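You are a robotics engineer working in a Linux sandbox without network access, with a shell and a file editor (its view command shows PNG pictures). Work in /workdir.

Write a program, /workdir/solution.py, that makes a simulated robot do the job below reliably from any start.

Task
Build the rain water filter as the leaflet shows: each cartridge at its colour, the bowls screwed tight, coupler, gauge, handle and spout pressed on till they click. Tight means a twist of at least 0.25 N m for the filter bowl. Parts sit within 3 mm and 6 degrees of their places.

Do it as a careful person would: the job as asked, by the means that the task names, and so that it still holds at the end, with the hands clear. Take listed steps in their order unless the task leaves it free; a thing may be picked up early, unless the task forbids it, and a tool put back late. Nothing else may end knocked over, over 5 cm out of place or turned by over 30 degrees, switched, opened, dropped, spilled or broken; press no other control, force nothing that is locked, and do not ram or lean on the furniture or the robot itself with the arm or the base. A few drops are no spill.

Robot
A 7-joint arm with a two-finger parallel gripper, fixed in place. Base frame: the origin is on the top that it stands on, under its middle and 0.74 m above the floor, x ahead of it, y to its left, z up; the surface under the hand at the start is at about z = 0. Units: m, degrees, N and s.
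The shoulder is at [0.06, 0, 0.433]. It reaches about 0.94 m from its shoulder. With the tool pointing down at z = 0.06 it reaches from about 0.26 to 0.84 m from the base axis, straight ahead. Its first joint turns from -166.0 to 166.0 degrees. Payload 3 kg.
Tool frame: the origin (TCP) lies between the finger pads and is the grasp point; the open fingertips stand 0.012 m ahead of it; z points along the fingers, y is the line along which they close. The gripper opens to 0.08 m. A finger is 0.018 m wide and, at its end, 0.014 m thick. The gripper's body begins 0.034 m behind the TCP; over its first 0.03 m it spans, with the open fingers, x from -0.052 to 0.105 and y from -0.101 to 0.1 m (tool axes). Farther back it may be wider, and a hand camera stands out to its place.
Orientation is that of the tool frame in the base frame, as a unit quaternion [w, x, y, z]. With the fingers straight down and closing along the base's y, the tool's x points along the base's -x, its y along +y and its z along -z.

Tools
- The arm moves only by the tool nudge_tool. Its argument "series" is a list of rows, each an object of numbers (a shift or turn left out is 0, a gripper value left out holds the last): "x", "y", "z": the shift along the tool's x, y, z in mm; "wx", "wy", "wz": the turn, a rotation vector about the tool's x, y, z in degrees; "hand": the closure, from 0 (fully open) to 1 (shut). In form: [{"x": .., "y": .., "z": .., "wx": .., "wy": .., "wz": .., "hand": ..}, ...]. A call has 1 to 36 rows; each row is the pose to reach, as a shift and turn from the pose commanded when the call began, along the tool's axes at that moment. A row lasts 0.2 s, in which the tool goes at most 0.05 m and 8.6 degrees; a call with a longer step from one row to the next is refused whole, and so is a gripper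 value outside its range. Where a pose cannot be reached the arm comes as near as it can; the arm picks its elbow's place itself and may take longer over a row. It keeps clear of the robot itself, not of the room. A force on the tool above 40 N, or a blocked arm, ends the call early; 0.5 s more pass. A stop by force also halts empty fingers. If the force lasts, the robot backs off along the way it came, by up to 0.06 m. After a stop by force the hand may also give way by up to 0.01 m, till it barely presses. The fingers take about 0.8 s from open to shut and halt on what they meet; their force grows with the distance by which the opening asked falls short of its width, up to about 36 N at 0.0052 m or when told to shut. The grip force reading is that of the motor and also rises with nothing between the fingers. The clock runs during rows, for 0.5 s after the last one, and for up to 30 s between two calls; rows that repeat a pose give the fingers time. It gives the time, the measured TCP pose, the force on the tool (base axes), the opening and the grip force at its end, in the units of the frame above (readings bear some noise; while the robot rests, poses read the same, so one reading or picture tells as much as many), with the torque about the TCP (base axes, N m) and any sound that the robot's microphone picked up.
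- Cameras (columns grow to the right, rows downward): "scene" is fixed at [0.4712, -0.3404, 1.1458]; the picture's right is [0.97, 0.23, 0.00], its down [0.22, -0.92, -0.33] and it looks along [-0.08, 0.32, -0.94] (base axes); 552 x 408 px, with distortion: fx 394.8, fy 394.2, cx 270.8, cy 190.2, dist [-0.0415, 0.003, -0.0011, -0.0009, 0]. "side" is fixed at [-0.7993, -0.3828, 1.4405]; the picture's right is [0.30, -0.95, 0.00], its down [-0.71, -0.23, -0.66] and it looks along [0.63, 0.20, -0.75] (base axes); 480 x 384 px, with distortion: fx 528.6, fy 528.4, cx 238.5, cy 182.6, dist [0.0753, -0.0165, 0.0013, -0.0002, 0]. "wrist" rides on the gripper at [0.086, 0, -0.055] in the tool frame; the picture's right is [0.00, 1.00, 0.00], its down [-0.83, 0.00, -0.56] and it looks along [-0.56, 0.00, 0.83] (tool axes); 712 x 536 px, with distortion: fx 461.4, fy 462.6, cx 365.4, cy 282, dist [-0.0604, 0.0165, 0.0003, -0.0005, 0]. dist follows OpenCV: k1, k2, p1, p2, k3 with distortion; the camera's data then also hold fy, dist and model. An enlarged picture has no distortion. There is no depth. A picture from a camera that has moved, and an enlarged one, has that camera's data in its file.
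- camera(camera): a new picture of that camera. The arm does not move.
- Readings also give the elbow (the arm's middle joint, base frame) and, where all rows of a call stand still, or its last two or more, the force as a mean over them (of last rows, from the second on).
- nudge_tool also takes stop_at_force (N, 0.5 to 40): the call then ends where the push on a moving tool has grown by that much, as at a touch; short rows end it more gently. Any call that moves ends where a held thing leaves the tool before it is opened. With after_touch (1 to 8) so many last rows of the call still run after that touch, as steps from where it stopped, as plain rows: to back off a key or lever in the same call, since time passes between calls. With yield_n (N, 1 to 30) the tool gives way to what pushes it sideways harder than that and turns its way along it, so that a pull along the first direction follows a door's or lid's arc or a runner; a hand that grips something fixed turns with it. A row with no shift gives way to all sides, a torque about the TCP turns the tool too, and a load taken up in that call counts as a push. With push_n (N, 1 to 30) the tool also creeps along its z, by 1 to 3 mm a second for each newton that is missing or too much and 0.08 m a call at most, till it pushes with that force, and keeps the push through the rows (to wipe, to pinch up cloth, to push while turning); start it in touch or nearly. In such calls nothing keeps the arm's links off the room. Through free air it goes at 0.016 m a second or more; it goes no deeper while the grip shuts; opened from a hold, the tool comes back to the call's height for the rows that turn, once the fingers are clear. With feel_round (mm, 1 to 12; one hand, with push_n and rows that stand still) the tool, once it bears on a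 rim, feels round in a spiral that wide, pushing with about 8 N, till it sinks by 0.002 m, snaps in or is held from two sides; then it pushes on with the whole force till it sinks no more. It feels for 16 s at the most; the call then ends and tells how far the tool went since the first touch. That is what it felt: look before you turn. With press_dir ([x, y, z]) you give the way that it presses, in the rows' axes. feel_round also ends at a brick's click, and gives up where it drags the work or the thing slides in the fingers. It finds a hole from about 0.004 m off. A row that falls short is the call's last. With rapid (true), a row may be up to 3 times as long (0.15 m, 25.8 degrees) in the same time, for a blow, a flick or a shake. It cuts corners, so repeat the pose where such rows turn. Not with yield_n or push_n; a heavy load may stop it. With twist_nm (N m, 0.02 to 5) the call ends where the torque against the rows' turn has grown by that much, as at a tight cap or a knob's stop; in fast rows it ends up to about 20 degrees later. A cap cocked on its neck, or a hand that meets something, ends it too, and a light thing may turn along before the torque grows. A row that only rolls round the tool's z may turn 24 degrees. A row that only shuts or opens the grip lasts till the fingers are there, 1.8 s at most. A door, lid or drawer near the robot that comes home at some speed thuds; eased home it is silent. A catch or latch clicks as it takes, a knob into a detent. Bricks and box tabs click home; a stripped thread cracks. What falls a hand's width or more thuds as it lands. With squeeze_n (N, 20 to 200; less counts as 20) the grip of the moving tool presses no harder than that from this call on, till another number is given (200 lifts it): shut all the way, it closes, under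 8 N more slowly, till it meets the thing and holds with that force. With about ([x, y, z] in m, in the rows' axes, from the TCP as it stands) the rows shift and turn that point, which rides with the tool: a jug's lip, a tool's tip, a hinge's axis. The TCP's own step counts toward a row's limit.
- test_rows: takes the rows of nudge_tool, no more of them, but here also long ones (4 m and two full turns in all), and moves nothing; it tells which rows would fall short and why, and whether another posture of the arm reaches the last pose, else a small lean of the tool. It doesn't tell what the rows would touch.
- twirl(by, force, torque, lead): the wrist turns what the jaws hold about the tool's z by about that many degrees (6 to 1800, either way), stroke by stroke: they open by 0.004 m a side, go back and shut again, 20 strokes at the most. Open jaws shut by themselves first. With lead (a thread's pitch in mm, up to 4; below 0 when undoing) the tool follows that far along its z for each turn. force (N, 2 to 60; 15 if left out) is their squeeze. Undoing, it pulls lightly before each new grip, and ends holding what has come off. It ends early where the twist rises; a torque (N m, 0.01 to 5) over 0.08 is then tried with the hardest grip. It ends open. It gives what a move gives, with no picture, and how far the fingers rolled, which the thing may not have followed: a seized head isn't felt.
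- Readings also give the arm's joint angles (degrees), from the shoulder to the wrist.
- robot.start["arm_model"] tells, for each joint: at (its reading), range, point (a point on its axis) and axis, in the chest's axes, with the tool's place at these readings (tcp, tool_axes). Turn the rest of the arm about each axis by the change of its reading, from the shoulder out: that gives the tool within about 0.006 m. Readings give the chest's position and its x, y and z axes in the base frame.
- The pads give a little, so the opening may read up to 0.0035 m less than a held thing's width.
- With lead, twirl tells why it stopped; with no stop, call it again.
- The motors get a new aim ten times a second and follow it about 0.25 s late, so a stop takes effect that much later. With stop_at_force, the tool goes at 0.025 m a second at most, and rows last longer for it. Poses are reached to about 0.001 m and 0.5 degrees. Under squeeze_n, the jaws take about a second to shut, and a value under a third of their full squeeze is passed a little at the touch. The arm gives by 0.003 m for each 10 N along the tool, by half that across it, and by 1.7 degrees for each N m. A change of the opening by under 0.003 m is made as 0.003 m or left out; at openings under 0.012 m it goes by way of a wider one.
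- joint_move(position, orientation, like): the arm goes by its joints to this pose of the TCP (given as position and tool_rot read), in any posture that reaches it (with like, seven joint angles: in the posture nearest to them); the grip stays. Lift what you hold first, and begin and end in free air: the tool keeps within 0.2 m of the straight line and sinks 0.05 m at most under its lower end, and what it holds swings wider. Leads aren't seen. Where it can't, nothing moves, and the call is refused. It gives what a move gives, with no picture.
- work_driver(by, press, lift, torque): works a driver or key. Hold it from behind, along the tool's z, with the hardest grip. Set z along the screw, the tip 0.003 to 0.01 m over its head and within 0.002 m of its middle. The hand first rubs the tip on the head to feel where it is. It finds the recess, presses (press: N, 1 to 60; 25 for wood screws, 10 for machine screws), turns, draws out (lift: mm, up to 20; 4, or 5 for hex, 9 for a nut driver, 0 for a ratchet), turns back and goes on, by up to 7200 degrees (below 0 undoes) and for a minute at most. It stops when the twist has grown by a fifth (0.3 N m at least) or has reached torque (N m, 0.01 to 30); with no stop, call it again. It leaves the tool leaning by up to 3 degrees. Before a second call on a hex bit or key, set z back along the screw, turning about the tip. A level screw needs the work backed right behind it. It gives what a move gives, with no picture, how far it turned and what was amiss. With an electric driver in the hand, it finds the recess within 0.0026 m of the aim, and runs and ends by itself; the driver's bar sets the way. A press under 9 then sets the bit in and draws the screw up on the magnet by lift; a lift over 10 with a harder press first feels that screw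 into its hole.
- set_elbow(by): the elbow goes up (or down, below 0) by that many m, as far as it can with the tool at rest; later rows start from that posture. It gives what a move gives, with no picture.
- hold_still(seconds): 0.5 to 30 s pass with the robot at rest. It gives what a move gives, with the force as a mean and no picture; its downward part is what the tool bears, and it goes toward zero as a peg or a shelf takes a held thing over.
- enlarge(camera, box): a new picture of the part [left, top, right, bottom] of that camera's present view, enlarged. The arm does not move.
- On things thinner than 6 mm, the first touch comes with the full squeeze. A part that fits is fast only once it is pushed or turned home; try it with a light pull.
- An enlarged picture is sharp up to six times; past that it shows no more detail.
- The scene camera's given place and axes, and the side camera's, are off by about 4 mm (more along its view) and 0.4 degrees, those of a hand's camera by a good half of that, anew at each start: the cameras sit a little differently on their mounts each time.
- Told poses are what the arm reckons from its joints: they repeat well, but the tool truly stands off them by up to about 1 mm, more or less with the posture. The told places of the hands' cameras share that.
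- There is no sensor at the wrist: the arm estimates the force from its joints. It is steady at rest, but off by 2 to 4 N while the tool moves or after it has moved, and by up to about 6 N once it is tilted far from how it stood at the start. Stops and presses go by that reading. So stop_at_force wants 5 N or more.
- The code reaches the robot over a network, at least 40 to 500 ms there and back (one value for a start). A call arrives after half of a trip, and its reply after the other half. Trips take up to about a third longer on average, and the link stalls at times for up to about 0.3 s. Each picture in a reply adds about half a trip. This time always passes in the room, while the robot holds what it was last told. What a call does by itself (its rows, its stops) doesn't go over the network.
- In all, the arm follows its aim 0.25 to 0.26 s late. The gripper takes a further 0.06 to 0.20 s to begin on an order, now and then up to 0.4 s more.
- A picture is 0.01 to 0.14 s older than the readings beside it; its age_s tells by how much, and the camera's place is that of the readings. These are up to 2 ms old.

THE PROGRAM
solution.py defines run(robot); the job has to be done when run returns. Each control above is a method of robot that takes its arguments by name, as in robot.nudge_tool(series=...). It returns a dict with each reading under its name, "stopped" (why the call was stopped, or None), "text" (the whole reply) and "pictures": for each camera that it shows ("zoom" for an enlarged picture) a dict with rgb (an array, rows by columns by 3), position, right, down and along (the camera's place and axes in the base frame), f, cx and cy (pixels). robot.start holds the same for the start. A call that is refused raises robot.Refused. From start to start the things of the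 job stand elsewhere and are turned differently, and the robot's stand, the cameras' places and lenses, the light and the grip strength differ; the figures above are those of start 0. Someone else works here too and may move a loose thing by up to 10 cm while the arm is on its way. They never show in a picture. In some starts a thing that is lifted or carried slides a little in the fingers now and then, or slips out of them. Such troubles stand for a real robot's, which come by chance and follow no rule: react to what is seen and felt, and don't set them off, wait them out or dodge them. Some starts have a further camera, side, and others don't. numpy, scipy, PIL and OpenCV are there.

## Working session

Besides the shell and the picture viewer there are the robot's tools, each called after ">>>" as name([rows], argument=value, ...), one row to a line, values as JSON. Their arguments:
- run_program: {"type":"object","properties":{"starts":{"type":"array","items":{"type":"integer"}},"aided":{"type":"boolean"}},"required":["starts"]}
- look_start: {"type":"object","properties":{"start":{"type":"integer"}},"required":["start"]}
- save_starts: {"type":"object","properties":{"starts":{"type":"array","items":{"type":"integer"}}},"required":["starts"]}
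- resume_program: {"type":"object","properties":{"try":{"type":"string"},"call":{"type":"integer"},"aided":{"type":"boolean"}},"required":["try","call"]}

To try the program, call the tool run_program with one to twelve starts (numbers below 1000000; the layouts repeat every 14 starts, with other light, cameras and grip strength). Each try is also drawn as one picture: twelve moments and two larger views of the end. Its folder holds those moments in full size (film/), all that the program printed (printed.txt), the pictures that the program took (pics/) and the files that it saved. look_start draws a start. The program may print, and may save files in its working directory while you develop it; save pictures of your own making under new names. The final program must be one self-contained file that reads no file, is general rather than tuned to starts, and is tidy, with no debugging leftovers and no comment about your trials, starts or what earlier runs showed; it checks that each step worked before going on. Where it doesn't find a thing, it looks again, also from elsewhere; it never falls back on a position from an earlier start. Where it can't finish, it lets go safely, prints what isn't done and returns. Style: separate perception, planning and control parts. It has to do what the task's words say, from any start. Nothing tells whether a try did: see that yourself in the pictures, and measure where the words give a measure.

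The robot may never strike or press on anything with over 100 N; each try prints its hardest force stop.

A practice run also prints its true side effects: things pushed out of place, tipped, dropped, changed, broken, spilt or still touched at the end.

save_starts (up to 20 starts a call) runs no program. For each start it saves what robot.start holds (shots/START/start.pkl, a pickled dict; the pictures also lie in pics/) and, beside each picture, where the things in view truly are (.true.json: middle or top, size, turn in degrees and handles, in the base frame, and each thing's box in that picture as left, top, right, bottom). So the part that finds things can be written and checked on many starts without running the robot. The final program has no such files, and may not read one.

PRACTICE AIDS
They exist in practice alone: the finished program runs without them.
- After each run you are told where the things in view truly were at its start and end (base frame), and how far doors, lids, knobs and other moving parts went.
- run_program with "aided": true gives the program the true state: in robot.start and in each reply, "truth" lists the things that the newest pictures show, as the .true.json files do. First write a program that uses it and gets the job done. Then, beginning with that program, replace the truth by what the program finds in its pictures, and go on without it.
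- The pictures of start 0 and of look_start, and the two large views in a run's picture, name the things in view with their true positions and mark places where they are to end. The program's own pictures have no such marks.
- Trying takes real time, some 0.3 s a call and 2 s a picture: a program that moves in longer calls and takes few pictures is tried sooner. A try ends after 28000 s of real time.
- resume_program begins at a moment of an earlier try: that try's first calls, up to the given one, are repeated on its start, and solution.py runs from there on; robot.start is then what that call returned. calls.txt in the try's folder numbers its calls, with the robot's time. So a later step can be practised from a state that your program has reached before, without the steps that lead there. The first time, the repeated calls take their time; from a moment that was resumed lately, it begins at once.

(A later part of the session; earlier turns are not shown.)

```bash
cd /workdir; cat src/j_work.py src/i_hand.py
```

```text
class Worker:
    """Looks at things, and picks, carries and places one part at a time."""

    def __init__(self, robot):
        self.hand, self.arm, self.scene = Hand(robot), Arm(robot.start), Scene()
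        self.mount, self.cast = Pose(), (0.05, -0.005)
        self.held, self.grasp = None, None  # the part in the fingers, and how it sits there
        self.strikes = 0  # the setbacks since the fingers last shut on something
        self.way_back = []  # tool poses that lead back to free air
        self.shunned = []  # postures that have failed
        self.surprised = False  # whether the arm has met something since the table was last surveyed

    def planner(self, part=None):
        return Planner(self.arm, self.scene, part or self.held, self.shunned)

    def look(self):
        if self.held:
            self.held.pose = self.hand.tool @ self.grasp.pose.inverse()
        return View(self.hand.picture(), self.mount, self.cast, [(fingers(round(1000 * self.hand.gap)), self.hand.tool)])

    def go(self, posture):
        """Goes through free air to a posture."""
        carried = hand_points()
        if self.held:
            points = self.grasp.pose.inverse()(self.held.kind.shape.points(0.012))
            carried = np.concatenate([carried, points, points[::2] - sag(self.held.kind) * self.hand.tool.R[2]])
        planner, arrived = self.planner(), False
        try:
            for attempt in range(3):
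                stops = planner.route(self.hand.q, posture, carried, direct=attempt == 0)
                arrived = stops is not None and all(self.hand.swing(self.arm, stop) for stop in stops)
                if arrived or stops is None:
                    break
        except Bump:
            self.check_hold(True)
            self.way_back, self.surprised = [self.hand.tool.shifted(0.05 * Z)], True
            self.shunned.append(posture)
            self.retreat()
            raise
        self.check_hold()
        if not arrived:
            self.shunned.append(posture)
            raise Setback("no way there")

    def look_at(self, point, distance, seen_from=()):
        """A view of a point from about a distance, unlike those from some earlier camera poses; or None."""
        for reach in (1.0, 1.25, 1.6):
            posture = self.planner().viewpoint(point, reach * distance, self.hand.q, seen_from)
            if posture is not None:
                with contextlib.suppress(Setback):
                    self.go(posture)
                    return self.look()
        return None

    def enter(self, station):
        """Goes to the top of a station, and makes sure that the arm can get down from there."""
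        self.go(station.posture)
        self.way_back = [station.top]
        if not self.hand.can_follow(station.above if self.held else station.aside, station.tool, *station.work):
            self.shunned.append(station.posture)
            raise Setback("the arm cannot get down there")

    def advance(self, *poses):
        """Moves among the things, where nothing should be met."""
        arrived = self.hand.move(*poses)
        self.check_hold()
        if not arrived:
            self.shunned.append(self.hand.q)
            raise Setback("something is in the way")

    def retreat(self):
        """Goes back to free air. A part that holds the hand back is let go."""
        way, start, self.way_back = self.way_back, self.hand.tool, []
        if not way or self.hand.move(*way, guard=25.0, length=0.012):
            return
        up = self.hand.tool.shifted(Z * max(way[-1].p[2] - self.hand.tool.p[2], 0.02))
        if not self.hand.move(up, guard=25.0) and self.held and self.hand.tool.p[2] < start.p[2] + 0.008:
            self.check_hold()
            self.let_go()
            self.way_back = [self.hand.tool.ahead(-0.02), up]
            self.retreat()
            raise Setback("it is held fast")

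    def check_hold(self, stopped=False):
        """Makes sure that the held part is still there. After a stop the fingers get the time to close on nothing."""
        if self.held and stopped:
            self.hand.call("hold_still", seconds=1.0)
        if self.held and self.hand.gap < 0.4 * self.grasp.width:
            part, self.held = self.held, None
            self.scene.lose(part, self.hand.tool.p * (1, 1, 0))
            raise Setback("it has slipped out of the fingers")

    def sight(self, part, station, views):
        """The station for the part as some views show it, the newest last."""
        views = [view for view in views if self.scene.shows(view, part)]
        if not views:
            return station
        pose = self.scene.find_again(views, part, len(views) == 1)
        if pose is None:
            self.scene.lose(part, part.centre)
            raise Setback("it is not where it was")
        part.pose = pose
        pose = part.kind.nearest(pose, station.pose)
        distance, angle = pose.gap_to(station.pose)
        tool, grasp = pose @ station.grasp.pose, station.grasp
        if distance > 0.012 or angle > 12 or (distance > 0.002 and np.isinf(self.planner(part).hand_costs(
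                tool.R[None], tool.p[None], grasp.opening, min(grasp.slack, PICK_SLACK))[0])):
            raise Setback("it lies otherwise than it seemed")
        return station.at(pose)

    def grip(self, part, station):
        """Shuts the fingers on the part, which they centre between them."""
        grasp = station.grasp
        self.hand.shut()
        if not 0.7 * grasp.width - 0.001 < self.hand.gap < grasp.width + 0.003:
            gap = self.hand.gap
            self.hand.open_to(grasp.opening)
            self.shunned.append(self.hand.q)
            raise Setback(f"the fingers closed to {1000 * gap:.0f} mm")
        off = station.tool.inverse()(self.hand.tool.p)
        self.held, self.grasp, self.strikes = part, grasp.moved_to(grasp.pose @ Pose(off * (1, 0, 1))), 0

    def pick(self, part, station):
        """Takes the part and lifts it to free air."""
        grasp = station.grasp
        self.hand.open_to(grasp.opening)
        if not any(self.scene.in_sight(pose @ CAMERA, part) for pose in (station.top, station.aside.shifted(0.04 * Z))):
            view = self.look_at(part.centre, 0.25)
            station = self.sight(part, station, [view] if view else [])
        self.enter(station)
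        first = self.look()
        station = self.sight(part, station, [first])
        tips = station.aside(fingers(round(1000 * grasp.opening)).corners)[:, 2].min()
        clear = np.clip(part.pose(part.kind.shape.corners)[:, 2].max() + 0.012 - tips, 0.03, station.rise)
        self.advance(station.top, station.aside.shifted(clear * Z))
        station = self.sight(part, station, [first, self.look()])
        self.way_back = [station.aside, station.top]
        if grasp.slack:
            self.advance(station.aside.shifted(clear * Z), station.tool.shifted(0.005 * Z))
            if not self.hand.move(station.tool.shifted(-0.0005 * Z), guard=Hand.TOUCH, length=0.001):
                self.hand.shift(0.0003 * Z)
        else:
            self.advance(station.aside.shifted(clear * Z), station.aside, station.tool)
        self.grip(part, station)
        self.scene.note_socket(part)
        part.fixed, self.way_back = False, [station.above, station.top]
        self.hand.move(station.tool.shifted(0.022 * Z), guard=32.0)
        self.retreat()
        self.check_hold()

    def look_at_held(self):
        """A view, from which the held part's place in the fingers is brought up to date."""
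        view, tool, part = self.look(), self.hand.tool, self.held
        fit = fit_held(view, part, tool)
        if fit.support > Scene.LIKELY:
            part.pose = fit.pose
            self.grasp = self.grasp.moved_to(fit.pose.inverse() @ tool)
        view.hand.append(part.body)
        return view

    def hover(self, station, height, locate):
        """Brings the held part to a height over its goal, which views locate; returns the station as corrected."""
        self.enter(station)
        views, planned = [], station
        for attempt in range(5):
            views.append(self.look_at_held())
            goal = self.held.kind.nearest(locate(views[-2:]), planned.pose)
            station = planned.at(goal, self.grasp.in_line_with(planned.grasp, self.held.kind))
            distance, angle = station.tool.gap_to(planned.tool)
            if distance > 0.015 or angle > 10:
                raise Setback("it has shifted in the fingers")
            aim = station.tool.shifted(Z * min(height, station.rise))
            self.way_back = [station.above, station.top]
            distance, angle = self.hand.tool.gap_to(aim)
            self.advance(*[station.above] * (attempt == 0), aim)
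            if attempt and distance < 0.0015 and angle < 1.2:
                break
        return station

    def let_go(self, opening=None):
        part, self.held = self.held, None
        part.pose = self.hand.tool @ self.grasp.pose.inverse()
        self.hand.open_to(opening or self.grasp.opening)

    def release(self, station, opening=None):
        """Lets go of the held part where it is, and goes back to free air."""
        self.let_go(opening)
        aside = self.hand.tool.ahead(-station.back)
        self.way_back = [aside, aside.shifted(Z * station.rise)]
        self.retreat()

    def lower(self, station, height, locate):
        """Lowers the held part from a height over its goal till it touches.

        Returns the station as corrected, the force in free air, and how far the part may have slid down unseen:
        of a bowl, the camera sees little but the sides.
        """
        unseen = (self.held.kind is BOWL) * abs(station.pose.axis[2]) * sag(BOWL)
        station = self.hover(station, height + unseen, locate)
        free = self.hand.force
        self.hand.sounds.clear()
        self.hand.move(station.tool.shifted(-0.003 * Z), guard=Hand.TOUCH, length=0.001 + unseen / 40)
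        self.check_hold()
        return station, free, unseen

    def put_down(self, station):
        """Sets the held part on the table, or into its hole."""
        part, depth = self.held, max(self.scene.level(station.pose.p[None])[0] - station.pose.p[2], 0.0)
        station, free, unseen = self.lower(station, depth + 0.015, lambda views: station.pose)
        if depth > 0.008 and self.hand.tool.p[2] > station.tool.p[2] + 0.006:
            self.hand.feel_for_hole(8.0)
        self.hand.relax(free)
        if self.hand.tool.p[2] > station.tool.p[2] + 0.006 + unseen:
            self.surprised = True
            raise Setback("the place for it is taken")
        self.release(station)
        part.pose, part.doubtful = station.pose, part.kind.leans(station.pose)

    def lay_down(self):
        """Lowers the held part right where the hand is, till it meets something, and lets it go."""
        start = self.hand.tool
        self.hand.move(start.shifted(-Z * start.p[2]), guard=Hand.TOUCH)
        self.let_go()
        self.way_back = [start]

    def rake(self, part, station):
        """Cages a small part in the bore of the held coupler and draws it along the station's work."""
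        def locate(views):
            fit = self.scene.fit_resting(views, part.kind, part.pose, (part, self.held))
            part.pose = fit.pose if fit.support > Scene.SURE else part.pose
            return station.pose.shifted(part.centre - centre)

        centre = part.centre
        entry = self.hover(station, 0.0, locate)
        way = [entry.tool.shifted(pose.p - station.tool.p) for pose in station.work]
        way_in, way_out = way[:len(way) // 2], way[len(way) // 2:]
        for pose in way_in + way_out[:1]:
            self.way_back.insert(0, self.hand.tool)
            self.advance(pose)
        self.hand.move(*way_out[1:], length=0.004)
        drawn = (self.hand.tool.p - way_out[0].p) * (1, 1, 0)
        part.pose, part.doubtful = part.pose.shifted(drawn - RAKE_PLAY * unit(drawn)), True
        left = way_in[:int(np.argmin([pose.gap_to(self.hand.tool)[0] for pose in way_out[::-1]]))]
        self.way_back = [self.hand.tool.shifted(Z * (RAKE_ABOVE + RAKE_BELOW)), *left[::-1], entry.tool, entry.above]
        self.retreat()
        self.check_hold()

    def come_to(self, station, kind, locate, height=0.0):
        """Brings the open hand to a height over a station at the manifold; returns the station as corrected."""
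        self.hand.open_to(station.grasp.opening)
        self.enter(station)
        station = station.at(kind.nearest(locate([self.look()]), station.pose))
        self.way_back = [station.aside, station.top]
        self.advance(station.top, station.aside.shifted(height * Z), station.tool.shifted(height * Z))
        return station

    def clicked(self):
        return self.hand.heard("snap", "click")

    def drive_home(self, seat, home, free):
        """Presses till the tool is at a height, with a click if the seat has one; tells whether that came about."""
        done = False
        for push in seat.pushes:
            if not done:
                self.hand.press(free, push, home - 0.006, lambda: self.clicked() and self.hand.tool.p[2] < home + 0.001)
                done = self.clicked() if seat.clicks else self.hand.tool.p[2] < home + 0.002
        self.hand.relax(free)
        return done

    def insert(self, seat, station, locate):
        """Sets the held part into its seat and presses it home; tells whether it is felt or heard to be there."""
        depth = seat.depth - seat.proud
        station, free, unseen = self.lower(station, depth + 0.008, locate)
        hand, home = self.hand, station.tool.p[2]
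        entered = home + depth - 0.0025
        if hand.tool.p[2] > entered:
            hand.press(free, min(seat.pushes[0], 10.0), entered)
        if hand.tool.p[2] > entered and not self.clicked():
            sank = hand.feel_for_hole(max(0.8 * seat.pushes[0], 8.0))
            self.check_hold()
            self.look_at_held()
            off = self.held.pose.p - station.pose.p
            high = off[2] > depth + sank * unseen - 0.002 and hand.tool.p[2] > entered + 0.0005
            if not self.clicked() and (high or np.linalg.norm(off[:2]) > 0.005):
                hand.relax(free)
                raise Setback("it does not go in")
        done = self.drive_home(seat, home, free)
        if seat.clicks and not done:
            raise Setback("it does not click")
        self.release(station)
        return done

    def press_again(self, seat, part, station, locate):
        """Grips a part that may sit high in its seat and presses it hard; tells whether it is felt or heard to be home."""
        station = self.come_to(station, part.kind, locate)
        self.grip(part, station)
        free = self.hand.force
        self.hand.sounds.clear()
        self.hand.press(free, seat.pushes[-1], station.tool.p[2] - seat.depth, self.clicked)
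        self.hand.relax(free)
        self.release(station)
        return self.clicked() or not seat.clicks

    def hang_seal(self, station, locate):
        """Sets the held seal on top of its boss, and lets it go so that it hangs round the boss."""
        station, free, _ = self.lower(station, 0.026, locate)
        if self.hand.tool.p[2] > station.tool.p[2] + 0.005:
            raise Setback("it does not get down to the boss")
        self.hand.relax(free)
        self.release(station, 0.009)

    def press_seal(self, seat, station, locate):
        """Slides a seal down its boss with the fingertips; tells whether they got down to its seat."""
        station = self.come_to(station, SEAL, locate, seat.depth + 0.006)
        free = self.hand.force
        self.hand.move(station.tool.shifted(-0.001 * Z), guard=Hand.TOUCH, length=0.001)
        done = self.drive_home(seat, station.tool.p[2], free)
        self.way_back = [station.above, station.top]
        self.retreat()
        return done

    def tighten(self, axle):
        """Turns the gripped bowl on by single degrees; tells whether it then stands against a firm twist."""
        self.hand.shut()
        for _ in range(14):
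            self.hand.twist(self.hand.tool, axle, 1.2)
            if self.hand.reading["torque"][2] > TIGHT:
                return True
        return False

    def screw(self, station, locate):
        """Turns a bowl down its thread with a light grip, stroke by stroke; tells whether it has come tight."""
        hand, stroke, tight = self.hand, 15 * len(station.work), False
        station = self.come_to(station, BOWL, locate)
        axle = station.pose.p
        for _ in range(1400 // stroke):
            if hand.tool.gap_to(station.tool)[0] > 0.0008:
                self.advance(station.tool)
            hand.shut(20.0)
            if abs(hand.gap - station.grasp.width) > 0.004:
                hand.open_to(station.grasp.opening)
                raise Setback("the fingers do not find the bowl")
            tight = hand.twist(station.tool, axle, stroke, THREAD_PITCH, twist_nm=0.5) and self.tighten(axle)
            angle = station.tool.gap_to(hand.tool)[1]
            hand.open_to(station.grasp.opening)
            hand.twist(station.tool.turned(turn(Z, -angle), axle), axle, -angle, THREAD_PITCH)
            if tight:
                break
        self.retreat()
        return tight
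# ======================================================================================
# Control: the robot's calls, the handling of one part, and the job as a whole
# ======================================================================================

class Setback(Exception):
    """A step has not gone as planned."""


class Refusal(Setback):
    """The robot has refused a call."""


class Bump(Setback):
    """The arm has met something where the air was thought to be free."""


class Hand:
    """The robot's calls, with its last readings and the sounds that it has heard."""

    GIVE_ALONG, GIVE_ACROSS = 0.0003, 0.00015  # how far the arm yields to each newton
    TOUCH, BUMP = 6.0, 11.0  # forces that end a move

    def __init__(self, robot):
        self.robot, self.reading, self.sounds = robot, robot.start, []

    def call(self, name, **arguments):
        try:
            reply = getattr(self.robot, name)(**arguments)
        except self.robot.Refused as refused:
            raise Refusal(f"{name} was refused: {refused}") from refused
        if "joint angles" in reply:
            self.reading = reply
        if reply.get("heard"):
            self.sounds.append(str(reply["heard"]))
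        return reply

    @property
    def tool(self):
        return Pose.of_reading(self.reading)

    @property
    def q(self):
        return np.array(self.reading["joint angles"], float)

    @property
    def gap(self):
        return self.reading["finger_gap"]

    @property
    def force(self):
        return np.array(self.reading["ft_force"], float)

    def heard(self, *sounds):
        return any(sound in heard for sound in sounds for heard in self.sounds)

    def rows(self, poses, origin=None):
        back = (origin or self.tool).inverse()
        return [dict(zip(("x", "y", "z", "wx", "wy", "wz"), map(float, [*(1000 * step.p), *rotation_vector(step.R)])))
                for step in (back @ pose for pose in poses)]

    def way(self, poses, length, angle=6.0):
        return [pose for start, end in zip([self.tool, *poses], poses) for pose in start.line_to(end, length, angle)]

    def can_follow(self, *poses):
        return not self.call("test_rows", series=self.rows(self.way(poses, 0.03, 15)[:36])).get("would fall short")

    def move(self, *poses, guard=BUMP, length=0.008):
        """Goes straight through some poses and stops at a rise in force; tells whether it got there."""
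        way = self.way(poses, length)
        for first in range(0, len(way), 34):
            some = way[first:first + 34]
            if self.call("nudge_tool", series=self.rows(some + some[-1:]), stop_at_force=guard)["stopped"]:
                return False
        distance, angle = self.tool.gap_to(poses[-1])
        return distance < 0.002 + guard * self.GIVE_ALONG and angle < 2.5

    def swing(self, arm, goal, halvings=2):
        """Goes to a posture by the joints, in pieces short enough for their way to be known."""
        start = self.q
        pieces = int(np.abs(goal - start)[:6].max() / 55) + 1
        for q in np.linspace(start, goal, pieces + 1)[1:]:
            pose = arm.tool(q)
            try:
                reply = self.call("joint_move", position=pose.p.tolist(), orientation=pose.quaternion(), like=q.tolist())
            except Refusal:
                if not (halvings and all(self.swing(arm, stop, halvings - 1) for stop in ((self.q + q) / 2, q))):
                    return False
            else:
                if reply["stopped"]:
                    raise Bump("the arm was stopped on its way")
        return True

    def open_to(self, gap):
        if abs(gap - self.gap) > 0.0015:
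            self.call("nudge_tool", series=[{"hand": float(1 - gap / JAW_RANGE)}])

    def shut(self, squeeze=200.0):
        self.call("nudge_tool", series=[{"hand": 1.0}] * 3, squeeze_n=squeeze)

    def give(self, force):
        """How far the arm yields to a force."""
        axis = self.tool.axis
        return self.GIVE_ACROSS * force + (self.GIVE_ALONG - self.GIVE_ACROSS) * axis * (axis @ force)

    def shift(self, by):
        """A short, slow shift of the aim, for work in touch."""
        self.call("nudge_tool", series=self.rows(self.way([self.tool.shifted(by)], 0.0011) + [self.tool.shifted(by)]))

    def press(self, free, limit, floor, done=lambda: False):
        """Presses straight down till the push stays at a limit, it is done, or the tool is at a floor.

        The force is reckoned from its reading in free air. Sideways force is given way to.
        """
        for _ in range(24):
            load, height = self.force - free, self.tool.p[2]
            if done() or height < floor:
                break
            sideways = load * (1, 1, 0) * max(1 - 3.0 / max(np.linalg.norm(load[:2]), 1e-6), 0)
            more = np.clip(limit + 1.0 - load[2], 0, 10)
            self.shift(self.give(0.7 * sideways - more * Z) if load[2] > 3 or load[2] + more > limit
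                       else self.give(0.7 * sideways) - 0.002 * Z)
            if load[2] > limit - 3 and height - self.tool.p[2] < 0.0002:
                break

    def feel_for_hole(self, push):
        """Feels round while it presses down; tells whether what it holds has sunk in or is held from two sides."""
        reply = self.call("nudge_tool", series=[{}] * 3, push_n=push, feel_round=4.0, press_dir=(-Z @ self.tool.R).tolist())
        return "sank" in (reply["stopped"] or "")

    def relax(self, free):
        """Takes the load off the tool."""
        for _ in range(3):
            if np.linalg.norm(self.force - free) > 4.0:
                self.shift(self.give(0.85 * (self.force - free)))

    def twist(self, start, axle, angle, lead=0.0, **stops):
        """Turns the aim from a pose clockwise about an upright axle, sinking by a lead each turn; tells if it was stopped."""
        arc = [start.turned(turn(Z, -part), axle).shifted(-Z * lead * part / 360) for part in steps(0, angle, 5.0)[1:]]
        return bool(self.call("nudge_tool", series=self.rows(arc, start), **stops)["stopped"])

    def picture(self):
        height, width = 536, 712
        return self.call("enlarge", camera="wrist", box=[0, 0, width, height])["pictures"]["zoom"]
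```

```bash
cd /workdir; cat src/c_kit.py; grep -n "=====" runs/037_start45/log.txt | head -80
```

```text
# ======================================================================================
# The kit and the robot, as shapes (mm)
# ======================================================================================

def cylinder(radius, bottom, top, paint=PLAIN, at=(0, 0, 0)):
    return Lathe([(0, bottom), (radius, bottom), (radius, top), (0, top)], paint, at)


def tube(inner, outer, bottom, top, paint=PLAIN, at=(0, 0, 0), smooth=()):
    return Lathe([(inner, bottom), (outer, bottom), (outer, top), (inner, top)], paint, at, smooth)


def at_mm(place):
    return (1000 * place[0], 1000 * place[1], 0)


class Kind:
    """A sort of thing: its shape and the ways in which it can rest on a level top.

    A rest is a turn about x and then about y, the usual one first. The symmetry tells in how many
    turns about z the thing is the same. The stem is the length by which it sinks into a hole.
    """

    def __init__(self, name, shape, paint, rests=((0, 0),), symmetry=24, stem=0.0, reversible=False):
        self.name, self.shape, self.paint, self.stem, self.reversible = name, shape, paint, stem, reversible
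        self.twins = [Pose(R=turn(Z, 360 * k / symmetry)) for k in range(symmetry)]
        self.round = all(isinstance(solid, Lathe) for solid in shape.solids)
        outside = shape.points(shape.size / 20)
        rotations = [turn(Y, about_y) @ turn(X, about_x) for about_x, about_y in rests]
        self.rests = [Pose(-Z * (outside @ R[2]).min(), R) for R in rotations]

    def leans(self, pose):
        """Whether a pose is none of the rests, nor upright."""
        if self.round:
            return all(abs(angle_between(pose.axis * way, Z) - angle_between(rest.axis, Z)) > 2.0
                       for rest in self.rests for way in (1, -1)[:1 + self.reversible])
        return all(angle_between((pose @ twin).R[2], up) > 2.0 for twin in self.twins for up in [Z] + [rest.R[2] for rest in self.rests])

    def alike(self, pose):
        """The poses in which the thing is as good as at a given one."""
        return [pose @ twin for twin in self.twins]

    def nearest(self, pose, other):
        """The pose that is as good as a given one and turned the least from another."""
        if self.reversible and pose.axis @ other.axis < 0:
            pose = pose @ Pose().turned(turn(X, 180), self.shape.centre)
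        if len(self.twins) > 4:
            return Pose(pose.p, turn_onto(other.axis, pose.axis) @ other.R)
        return min(self.alike(pose), key=lambda twin: twin.gap_to(other)[1])


class Thing:
    """Something on the table, where it was last seen. A part that is built in is fixed."""

    def __init__(self, kind, pose, fixed=False):
        self.kind, self.pose, self.fixed = kind, pose, fixed
        self.shade = 0.0  # how bright it is, which tells the cartridges apart
        self.doubtful, self.seen_from = False, []  # whether it wants a look from near by, and whence it has had one

    @property
    def centre(self):
        return self.pose(self.kind.shape.centre)

    @property
    def body(self):
        return self.kind.shape, self.pose


# The manifold's x runs to its inlet, its y to the side with the colour labels.
DECK, BOSS_TOP, SPIGOT_TOP = 0.040, 0.058, 0.076
BOSS_X = (0.095, 0.0, -0.095)
INLET, GAUGE_PORT = (0.180, -0.028), (0.180, 0.028)
TAP_STEM, SPOUT_PORT = (-0.168, -0.030), (-0.182, 0.026)
LABEL_Y = 0.0435
DIAL_HEIGHT, DIAL_RADIUS = 0.038, 0.0132
DIAL_ARCS = ((-45, 9, (0.8, -0.35)), (9, 61, (0.8, 0.25)), (61, 225, (-0.15, 0.35)))  # from, to, tint
THREAD_PITCH = 0.003
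TIGHT = 0.75  # N m: the twist that a bowl must have, and as much again as its reading may be off

BOSSES = [Lathe([(0, 40), (24, 40), (24, 56), (23, 58), (7.4, 58), (7.4, 72), (5.8, 76), (0, 76)],
                at=at_mm((x, 0)), smooth=(1, 2)) for x in BOSS_X]
LABELS = [Block((1000 * x - 22, 37, 39.9), (1000 * x + 22, 50, 40.1)) for x in BOSS_X]
INLET_PIPE = Lathe([(6.5, 50), (10.55, 50), (10.55, 68.7), (9.4, 72), (6.5, 72)], BRASS, at_mm(INLET), (0, 2))
GAUGE_SOCKET = tube(5.5, 11, 40, 58, BLUE, at_mm(GAUGE_PORT), (0,))
SPOUT_SOCKET = tube(6.5, 12, 40, 62, BLUE, at_mm(SPOUT_PORT), (0,))
BLADE = Block((-172.5, -32.5, 51), (-163.5, -27.5, 64), BRASS, 0.7)
MANIFOLD = Kind("manifold", Shape(
    *BOSSES, *LABELS, INLET_PIPE, GAUGE_SOCKET, SPOUT_SOCKET, BLADE,
    unseen=[Block((-220, -55, 0), (220, 55, 39.7), rounding=4), Block((-242, -11, 0), (242, 11, 7)),
            cylinder(15, 40, 50, BRASS, at_mm(INLET)), cylinder(11, 40, 52, BRASS, at_mm(TAP_STEM))]),
    PLAIN, symmetry=1)

# A part's origin is the middle of its foot, its z its axis as it is built in.
SEAL = Kind("seal", Shape(tube(25.1, 29.7, 0, 4.5, RED)), RED)
CARTRIDGE = Kind("cartridge", Shape(tube(9, 18.8, 0, 90)), PLAIN, [(0, 0), (0, 90)], reversible=True)
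PLUG = Kind("plug", Shape(
    Lathe([(0, 0), (6.5, 0), (8, 2), (8, 10), (17.5, 10), (17.5, 13), (7, 14), (7, 27), (6, 28), (0, 28)],
          BLUE, smooth=(2, 3))), BLUE, [(0, 0), (0, 41), (0, 127), (0, 180)], stem=0.010)
STRAINER = Kind("strainer", Shape(
    Lathe([(0, 0), (5, 0), (6, 2), (6, 10), (9.8, 10), (9.8, 12), (6.15, 12), (6.15, 26), (3.9, 28), (0, 28)],
          smooth=(2, 3))), PLAIN, [(0, 0), (0, 65), (0, 104)], stem=0.010)
BOWL = Kind("bowl", Shape(
    tube(24.6, 29.3, 0, 17, BLUE, smooth=(3,)),
    Lathe([(24.6, 17), (28.2, 17), (28.2, 125), (22, 130), (0, 130), (0, 126), (24.6, 124)], GLASS,
          smooth=(0, 1, 3, 6))), GLASS, [(0, 0), (0, 90), (0, 180)])
COUPLER = Kind("coupler", Shape(
    Lathe([(11, 0), (15.9, 0), (15.9, 19), (14.7, 21), (14.7, 47), (7.45, 51), (6.2, 57), (7.45, 57), (6.2, 65),
           (7.45, 65), (5.8, 73), (0, 73), (0, 42), (11, 42)], GREEN, smooth=(0, 2, 3, 6, 8, 13))),
    GREEN, [(0, 0), (0, 90)])
GAUGE = Kind("gauge", Shape(
    Lathe([(0, 23), (20, 23), (20, 38), (17.7, 38), (0, 38)]),
    Lathe([(0, 0), (5, 0), (5, 16), (9, 16), (9, 23), (0, 23)], BRASS)),
    PLAIN, [(0, 57), (0, 90), (0, 180), (0, 0)], symmetry=1, stem=0.016)
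HANDLE = Kind("handle", Shape(
    Block((-23, -4.2, 16), (23, 4.2, 32), BLUE, 2.5), Block((-9.7, -7.8, 0), (9.7, 7.8, 16.2), BLUE, 0.7)),
    BLUE, [(0, 0), (90, 0), (103, 0), (180, 0), (0, 51)], symmetry=2)
NECK = [(0, 0, 44), (0, 0, 125), (0.8, 0, 132), (4, 0, 139.5), (11, 0, 147), (20, 0, 151.3), (30, 0, 152.3),
        (40, 0, 151.3), (49, 0, 147), (56, 0, 139.5), (59.2, 0, 132), (60, 0, 125), (60, 0, 117)]
SPOUT = Kind("spout", Shape(
    Lathe([(0, 0), (6, 0), (6, 18), (11, 18), (11, 42), (4.8, 46), (0, 46)]),
    *[Rod(start, end, 4.8) for start, end in zip(NECK, NECK[1:])]),
    PLAIN, [(93.5, 0), (-93.5, 0)], symmetry=1, stem=0.018)

PARTS = {BOWL: 3, SEAL: 3, COUPLER: 1, PLUG: 3, CARTRIDGE: 3, GAUGE: 1, HANDLE: 1, SPOUT: 1, STRAINER: 1}
# Where the fingers may pinch a part: the ends of the line between the pads, the width there,
# the turns about z of the closing direction (0 is along y), and a cost.
GRIPS = {
    CARTRIDGE: [((0, 0, 60), (0, 0, 90), 37.6, [0], 0.0), ((0, 0, 25), (0, 0, 60), 37.6, [0], 0.4)],
    PLUG: [((0, 0, 15), (0, 0, 28), 14, [0], 0.0), ((0, 0, 10), (0, 0, 13), 35, [0], 1.5)],
    STRAINER: [((0, 0, 13), (0, 0, 26), 12.3, [0], 0.0), ((0, 0, 10), (0, 0, 12), 19.6, [0], 2.5)],
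    BOWL: [((0, 0, 97), (0, 0, 125), 58.6, [0], 0.0), ((0, 0, 50), (0, 0, 85), 58.6, [0], 0.0),
           ((0, 0, 2), (0, 0, 20), 58.6, [0], 0.5)],
    COUPLER: [((0, 0, 28), (0, 0, 47), 29.4, [0], 0.0), ((0, 0, 2), (0, 0, 19), 31.8, [0], 1.5),
              ((0, 0, 56), (0, 0, 72), 14.9, [0], 2.0)],
    GAUGE: [((0, 0, 24), (0, 0, 38), 40, range(0, 360, 15), 0.0)],
    HANDLE: [((x, 0, 18), (x, 0, 32), 8.4, [0], abs(x) / 10) for x in (0, -7, 7, -14, 14)]
    + [((0, 0, 18), (0, 0, 32), 46, [90], 0.5)],
    SPOUT: [((0, 0, 120), (4, 0, 139.5), 9.6, [0, 180], 0.3), ((0, 0, 60), (0, 0, 110), 9.6, range(0, 360, 30), 0.2),
            ((0, 0, 22), (0, 0, 42), 22, range(0, 360, 30), 0.0)]}

# The furniture of the job: the table, the block of fittings, the seals' rack and the leaflet's board.
TABLE_TOP = np.array([(-1, -1, 0), (1, -1, 0), (1, 1, 0), (-1, 1, 0)]) * (0.725, 0.435, 0)
HOLDER_TOP, HOLDER_PITCH = 0.025, 0.062
HOLDER = Kind("block of fittings", Shape(Block((-93, -93, 0), (93, 93, 25), WOOD)), WOOD, symmetry=4)
RACK_TOP = 0.016
RACK = Kind("rack", Shape(Block((-140, -29, 0), (140, 29, 7), WOOD), Block((-141, -8, 7), (141, 8, 16), WOOD)),
            WOOD, symmetry=2)
BOARD = Kind("leaflet", Shape(
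    Leaning(Block((-210, -2, 0), (210, 0, 300)), Pose((0, 0.097, 0.001), turn(X, 30))),
    unseen=[Block((-210, -97, 0), (210, 95, 2)), Leaning(Block((-128, -12, 0), (128, 0, 262)), Pose((0, -0.075, 0), turn(X, -5)))]),
    PLAIN, symmetry=1)

# The robot's stand in the base frame, its hand in the tool's frame, and balls round its links.
STAND = Kind("stand", Shape(
    Block((-190, -134, 0), (146, 215, 100)), cylinder(45, 100, 120, at=(-160, 165, 0)),
    Block((-95, -95, 100), (60, 95, 200)), cylinder(62, 100, 500, at=(60, 0, 0)),
    Lathe([(0, 100), (85, 100), (75, 130), (62, 240), (0, 240)], at=(60, 0, 0))), PLAIN, symmetry=1)
POLE = np.array([-0.16, 0.165])
FOOT, FOOT_RADIUS = np.array([0.06, 0.0, 0.16]), 0.1  # the ball about the arm's foot that nothing may enter
JAW_RANGE, FINGER_TIP = 0.08, 0.012
HAND = Shape(Block((-21, -102, -112), (21, 102, -34)), Block((-52, -17, -85), (-21, 17, -48)),
             Block((77, -15, -82), (110, 15, -50)), Rod((25, 0, -95), (85, 0, -72), 12),
             cylinder(44, -170, -108), Block((-28, -88, -150), (28, 0, -112)))
CAMERA = Pose((0.0856, 0.0, -0.0536), np.column_stack([Y, unit([-0.827, 0, -0.562]), unit([-0.562, 0, 0.827])]))
ARM_BALLS = [  # link, middle, radius
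    (2, (0, 0, -80), 60), (2, (80, 40, 0), 65), (3, (0, 0, 40), 65), (3, (-80, 80, 0), 62),
    (4, (0, 0, -220), 60), (4, (0, 50, -170), 50), (4, (0, 80, -120), 36), (4, (0, 85, -70), 36),
    (4, (0, 70, 0), 58), (5, (0, 0, 0), 56), (5, (85, 30, 0), 54), (5, (85, -10, 0), 52)]
WRIST_BALLS = slice(5, None)
SELF_MARGIN = 0.012  # the arm keeps at least this far from itself


@functools.cache
def fingers(gap_mm):
    """The two fingers at an opening, in the tool's frame."""
    return Shape(*[Block((-width, side * (gap_mm / 2 + inner), back), (width, side * (gap_mm / 2 + outer), front))
                   for side in (-1, 1) for width, inner, outer, back, front
                   in ((9, 0, 15, -6, 12), (11, 8, 19, -14, -6), (12, 10, 25, -34, -14))])


class Seat:
    """Where a part goes, in the manifold's frame.

    Heights are in mm: that of its foot when it is home, when it meets the seat's mouth, and when it is let go.
    The pushes (N) are tried in turn to set it.
    """

    def __init__(self, name, kind, place, home, mouth, let_go=None, pushes=(30.0, 36.0), clicks=False, yaw=0.0):
        self.name, self.kind, self.pushes, self.clicks = name, kind, pushes, clicks
        self.pose = Pose((*place, home / 1000), turn(Z, yaw))
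        self.depth, self.proud = (mouth - home) / 1000, ((let_go or home) - home) / 1000


def on_bosses(kind, *heights, **more):
    return [Seat(f"{kind.name} {number}", kind, (x, 0), *heights, **more) for number, x in enumerate(BOSS_X, 1)]


SEAL_SEATS, CARTRIDGE_SEATS = on_bosses(SEAL, 40, 58, 58), on_bosses(CARTRIDGE, 58, 76, pushes=(12.0, 30.0))
PLUG_SEATS, BOWL_SEATS = on_bosses(PLUG, 138, 148), on_bosses(BOWL, 45, 58, 52, pushes=(8.0,))
STRAINER_SEAT = Seat("strainer", STRAINER, INLET, 62, 72)
LEAFLET = [SEAL_SEATS, CARTRIDGE_SEATS, PLUG_SEATS, BOWL_SEATS, [STRAINER_SEAT],
           [Seat("coupler", COUPLER, INLET, 50, 74, clicks=True), Seat("gauge", GAUGE, GAUGE_PORT, 42, 58, clicks=True, yaw=180)],
           [Seat("spout", SPOUT, SPOUT_PORT, 44, 62, clicks=True, yaw=90), Seat("handle", HANDLE, TAP_STEM, 52, 64, clicks=True)]]
1:   0    0 ===== survey [113 MB]
29:  52  199 ===== clearing [752 MB]
30:  52  211 ===== seal 3 [752 MB]
37:  69  242 ===== seal 3 [752 MB]
51:  98  287 ===== seal 3 [752 MB]
67: 138  352 ===== seal 2 [752 MB]
88: 196  440 ===== seal 1 [752 MB]
95: 211  463 ===== seal 1 [752 MB]
117: 263  550 ===== cartridge 3 [752 MB]
131: 289  605 ===== cartridge 2 [752 MB]
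144: 314  665 ===== cartridge 1 [752 MB]
158: 337  714 ===== plug 3 [752 MB]
172: 369  793 ===== plug 3 [752 MB]
182: 382  835 ===== plug 3 [752 MB]
192: 395  878 ===== plug 3 [752 MB]
212: 440  992 ===== plug 3 [752 MB]
222: 457 1044 ===== plug 2 [752 MB]
232: 472 1091 ===== plug 2 [752 MB]
250: 514 1179 ===== plug 1 [752 MB]
264: 545 1238 ===== plug 3 [752 MB]
288: 604 1375 ===== bowl 3 [752 MB]
379: 740 1667 ===== bowl 2 [752 MB]
459: 858 1931 ===== bowl 1 [752 MB]
520: 954 2132 ===== strainer [752 MB]
535: 991 2200 ===== coupler [752 MB]
542:1003 2217 ===== coupler [752 MB]
561:1034 2269 ===== gauge [752 MB]
576:1065 2324 ===== spout [752 MB]
581:1075 2358 ===== spout [752 MB]
596:1106 2416 ===== handle [752 MB]
611:1137 2469 ===== withdrawing [752 MB]
```

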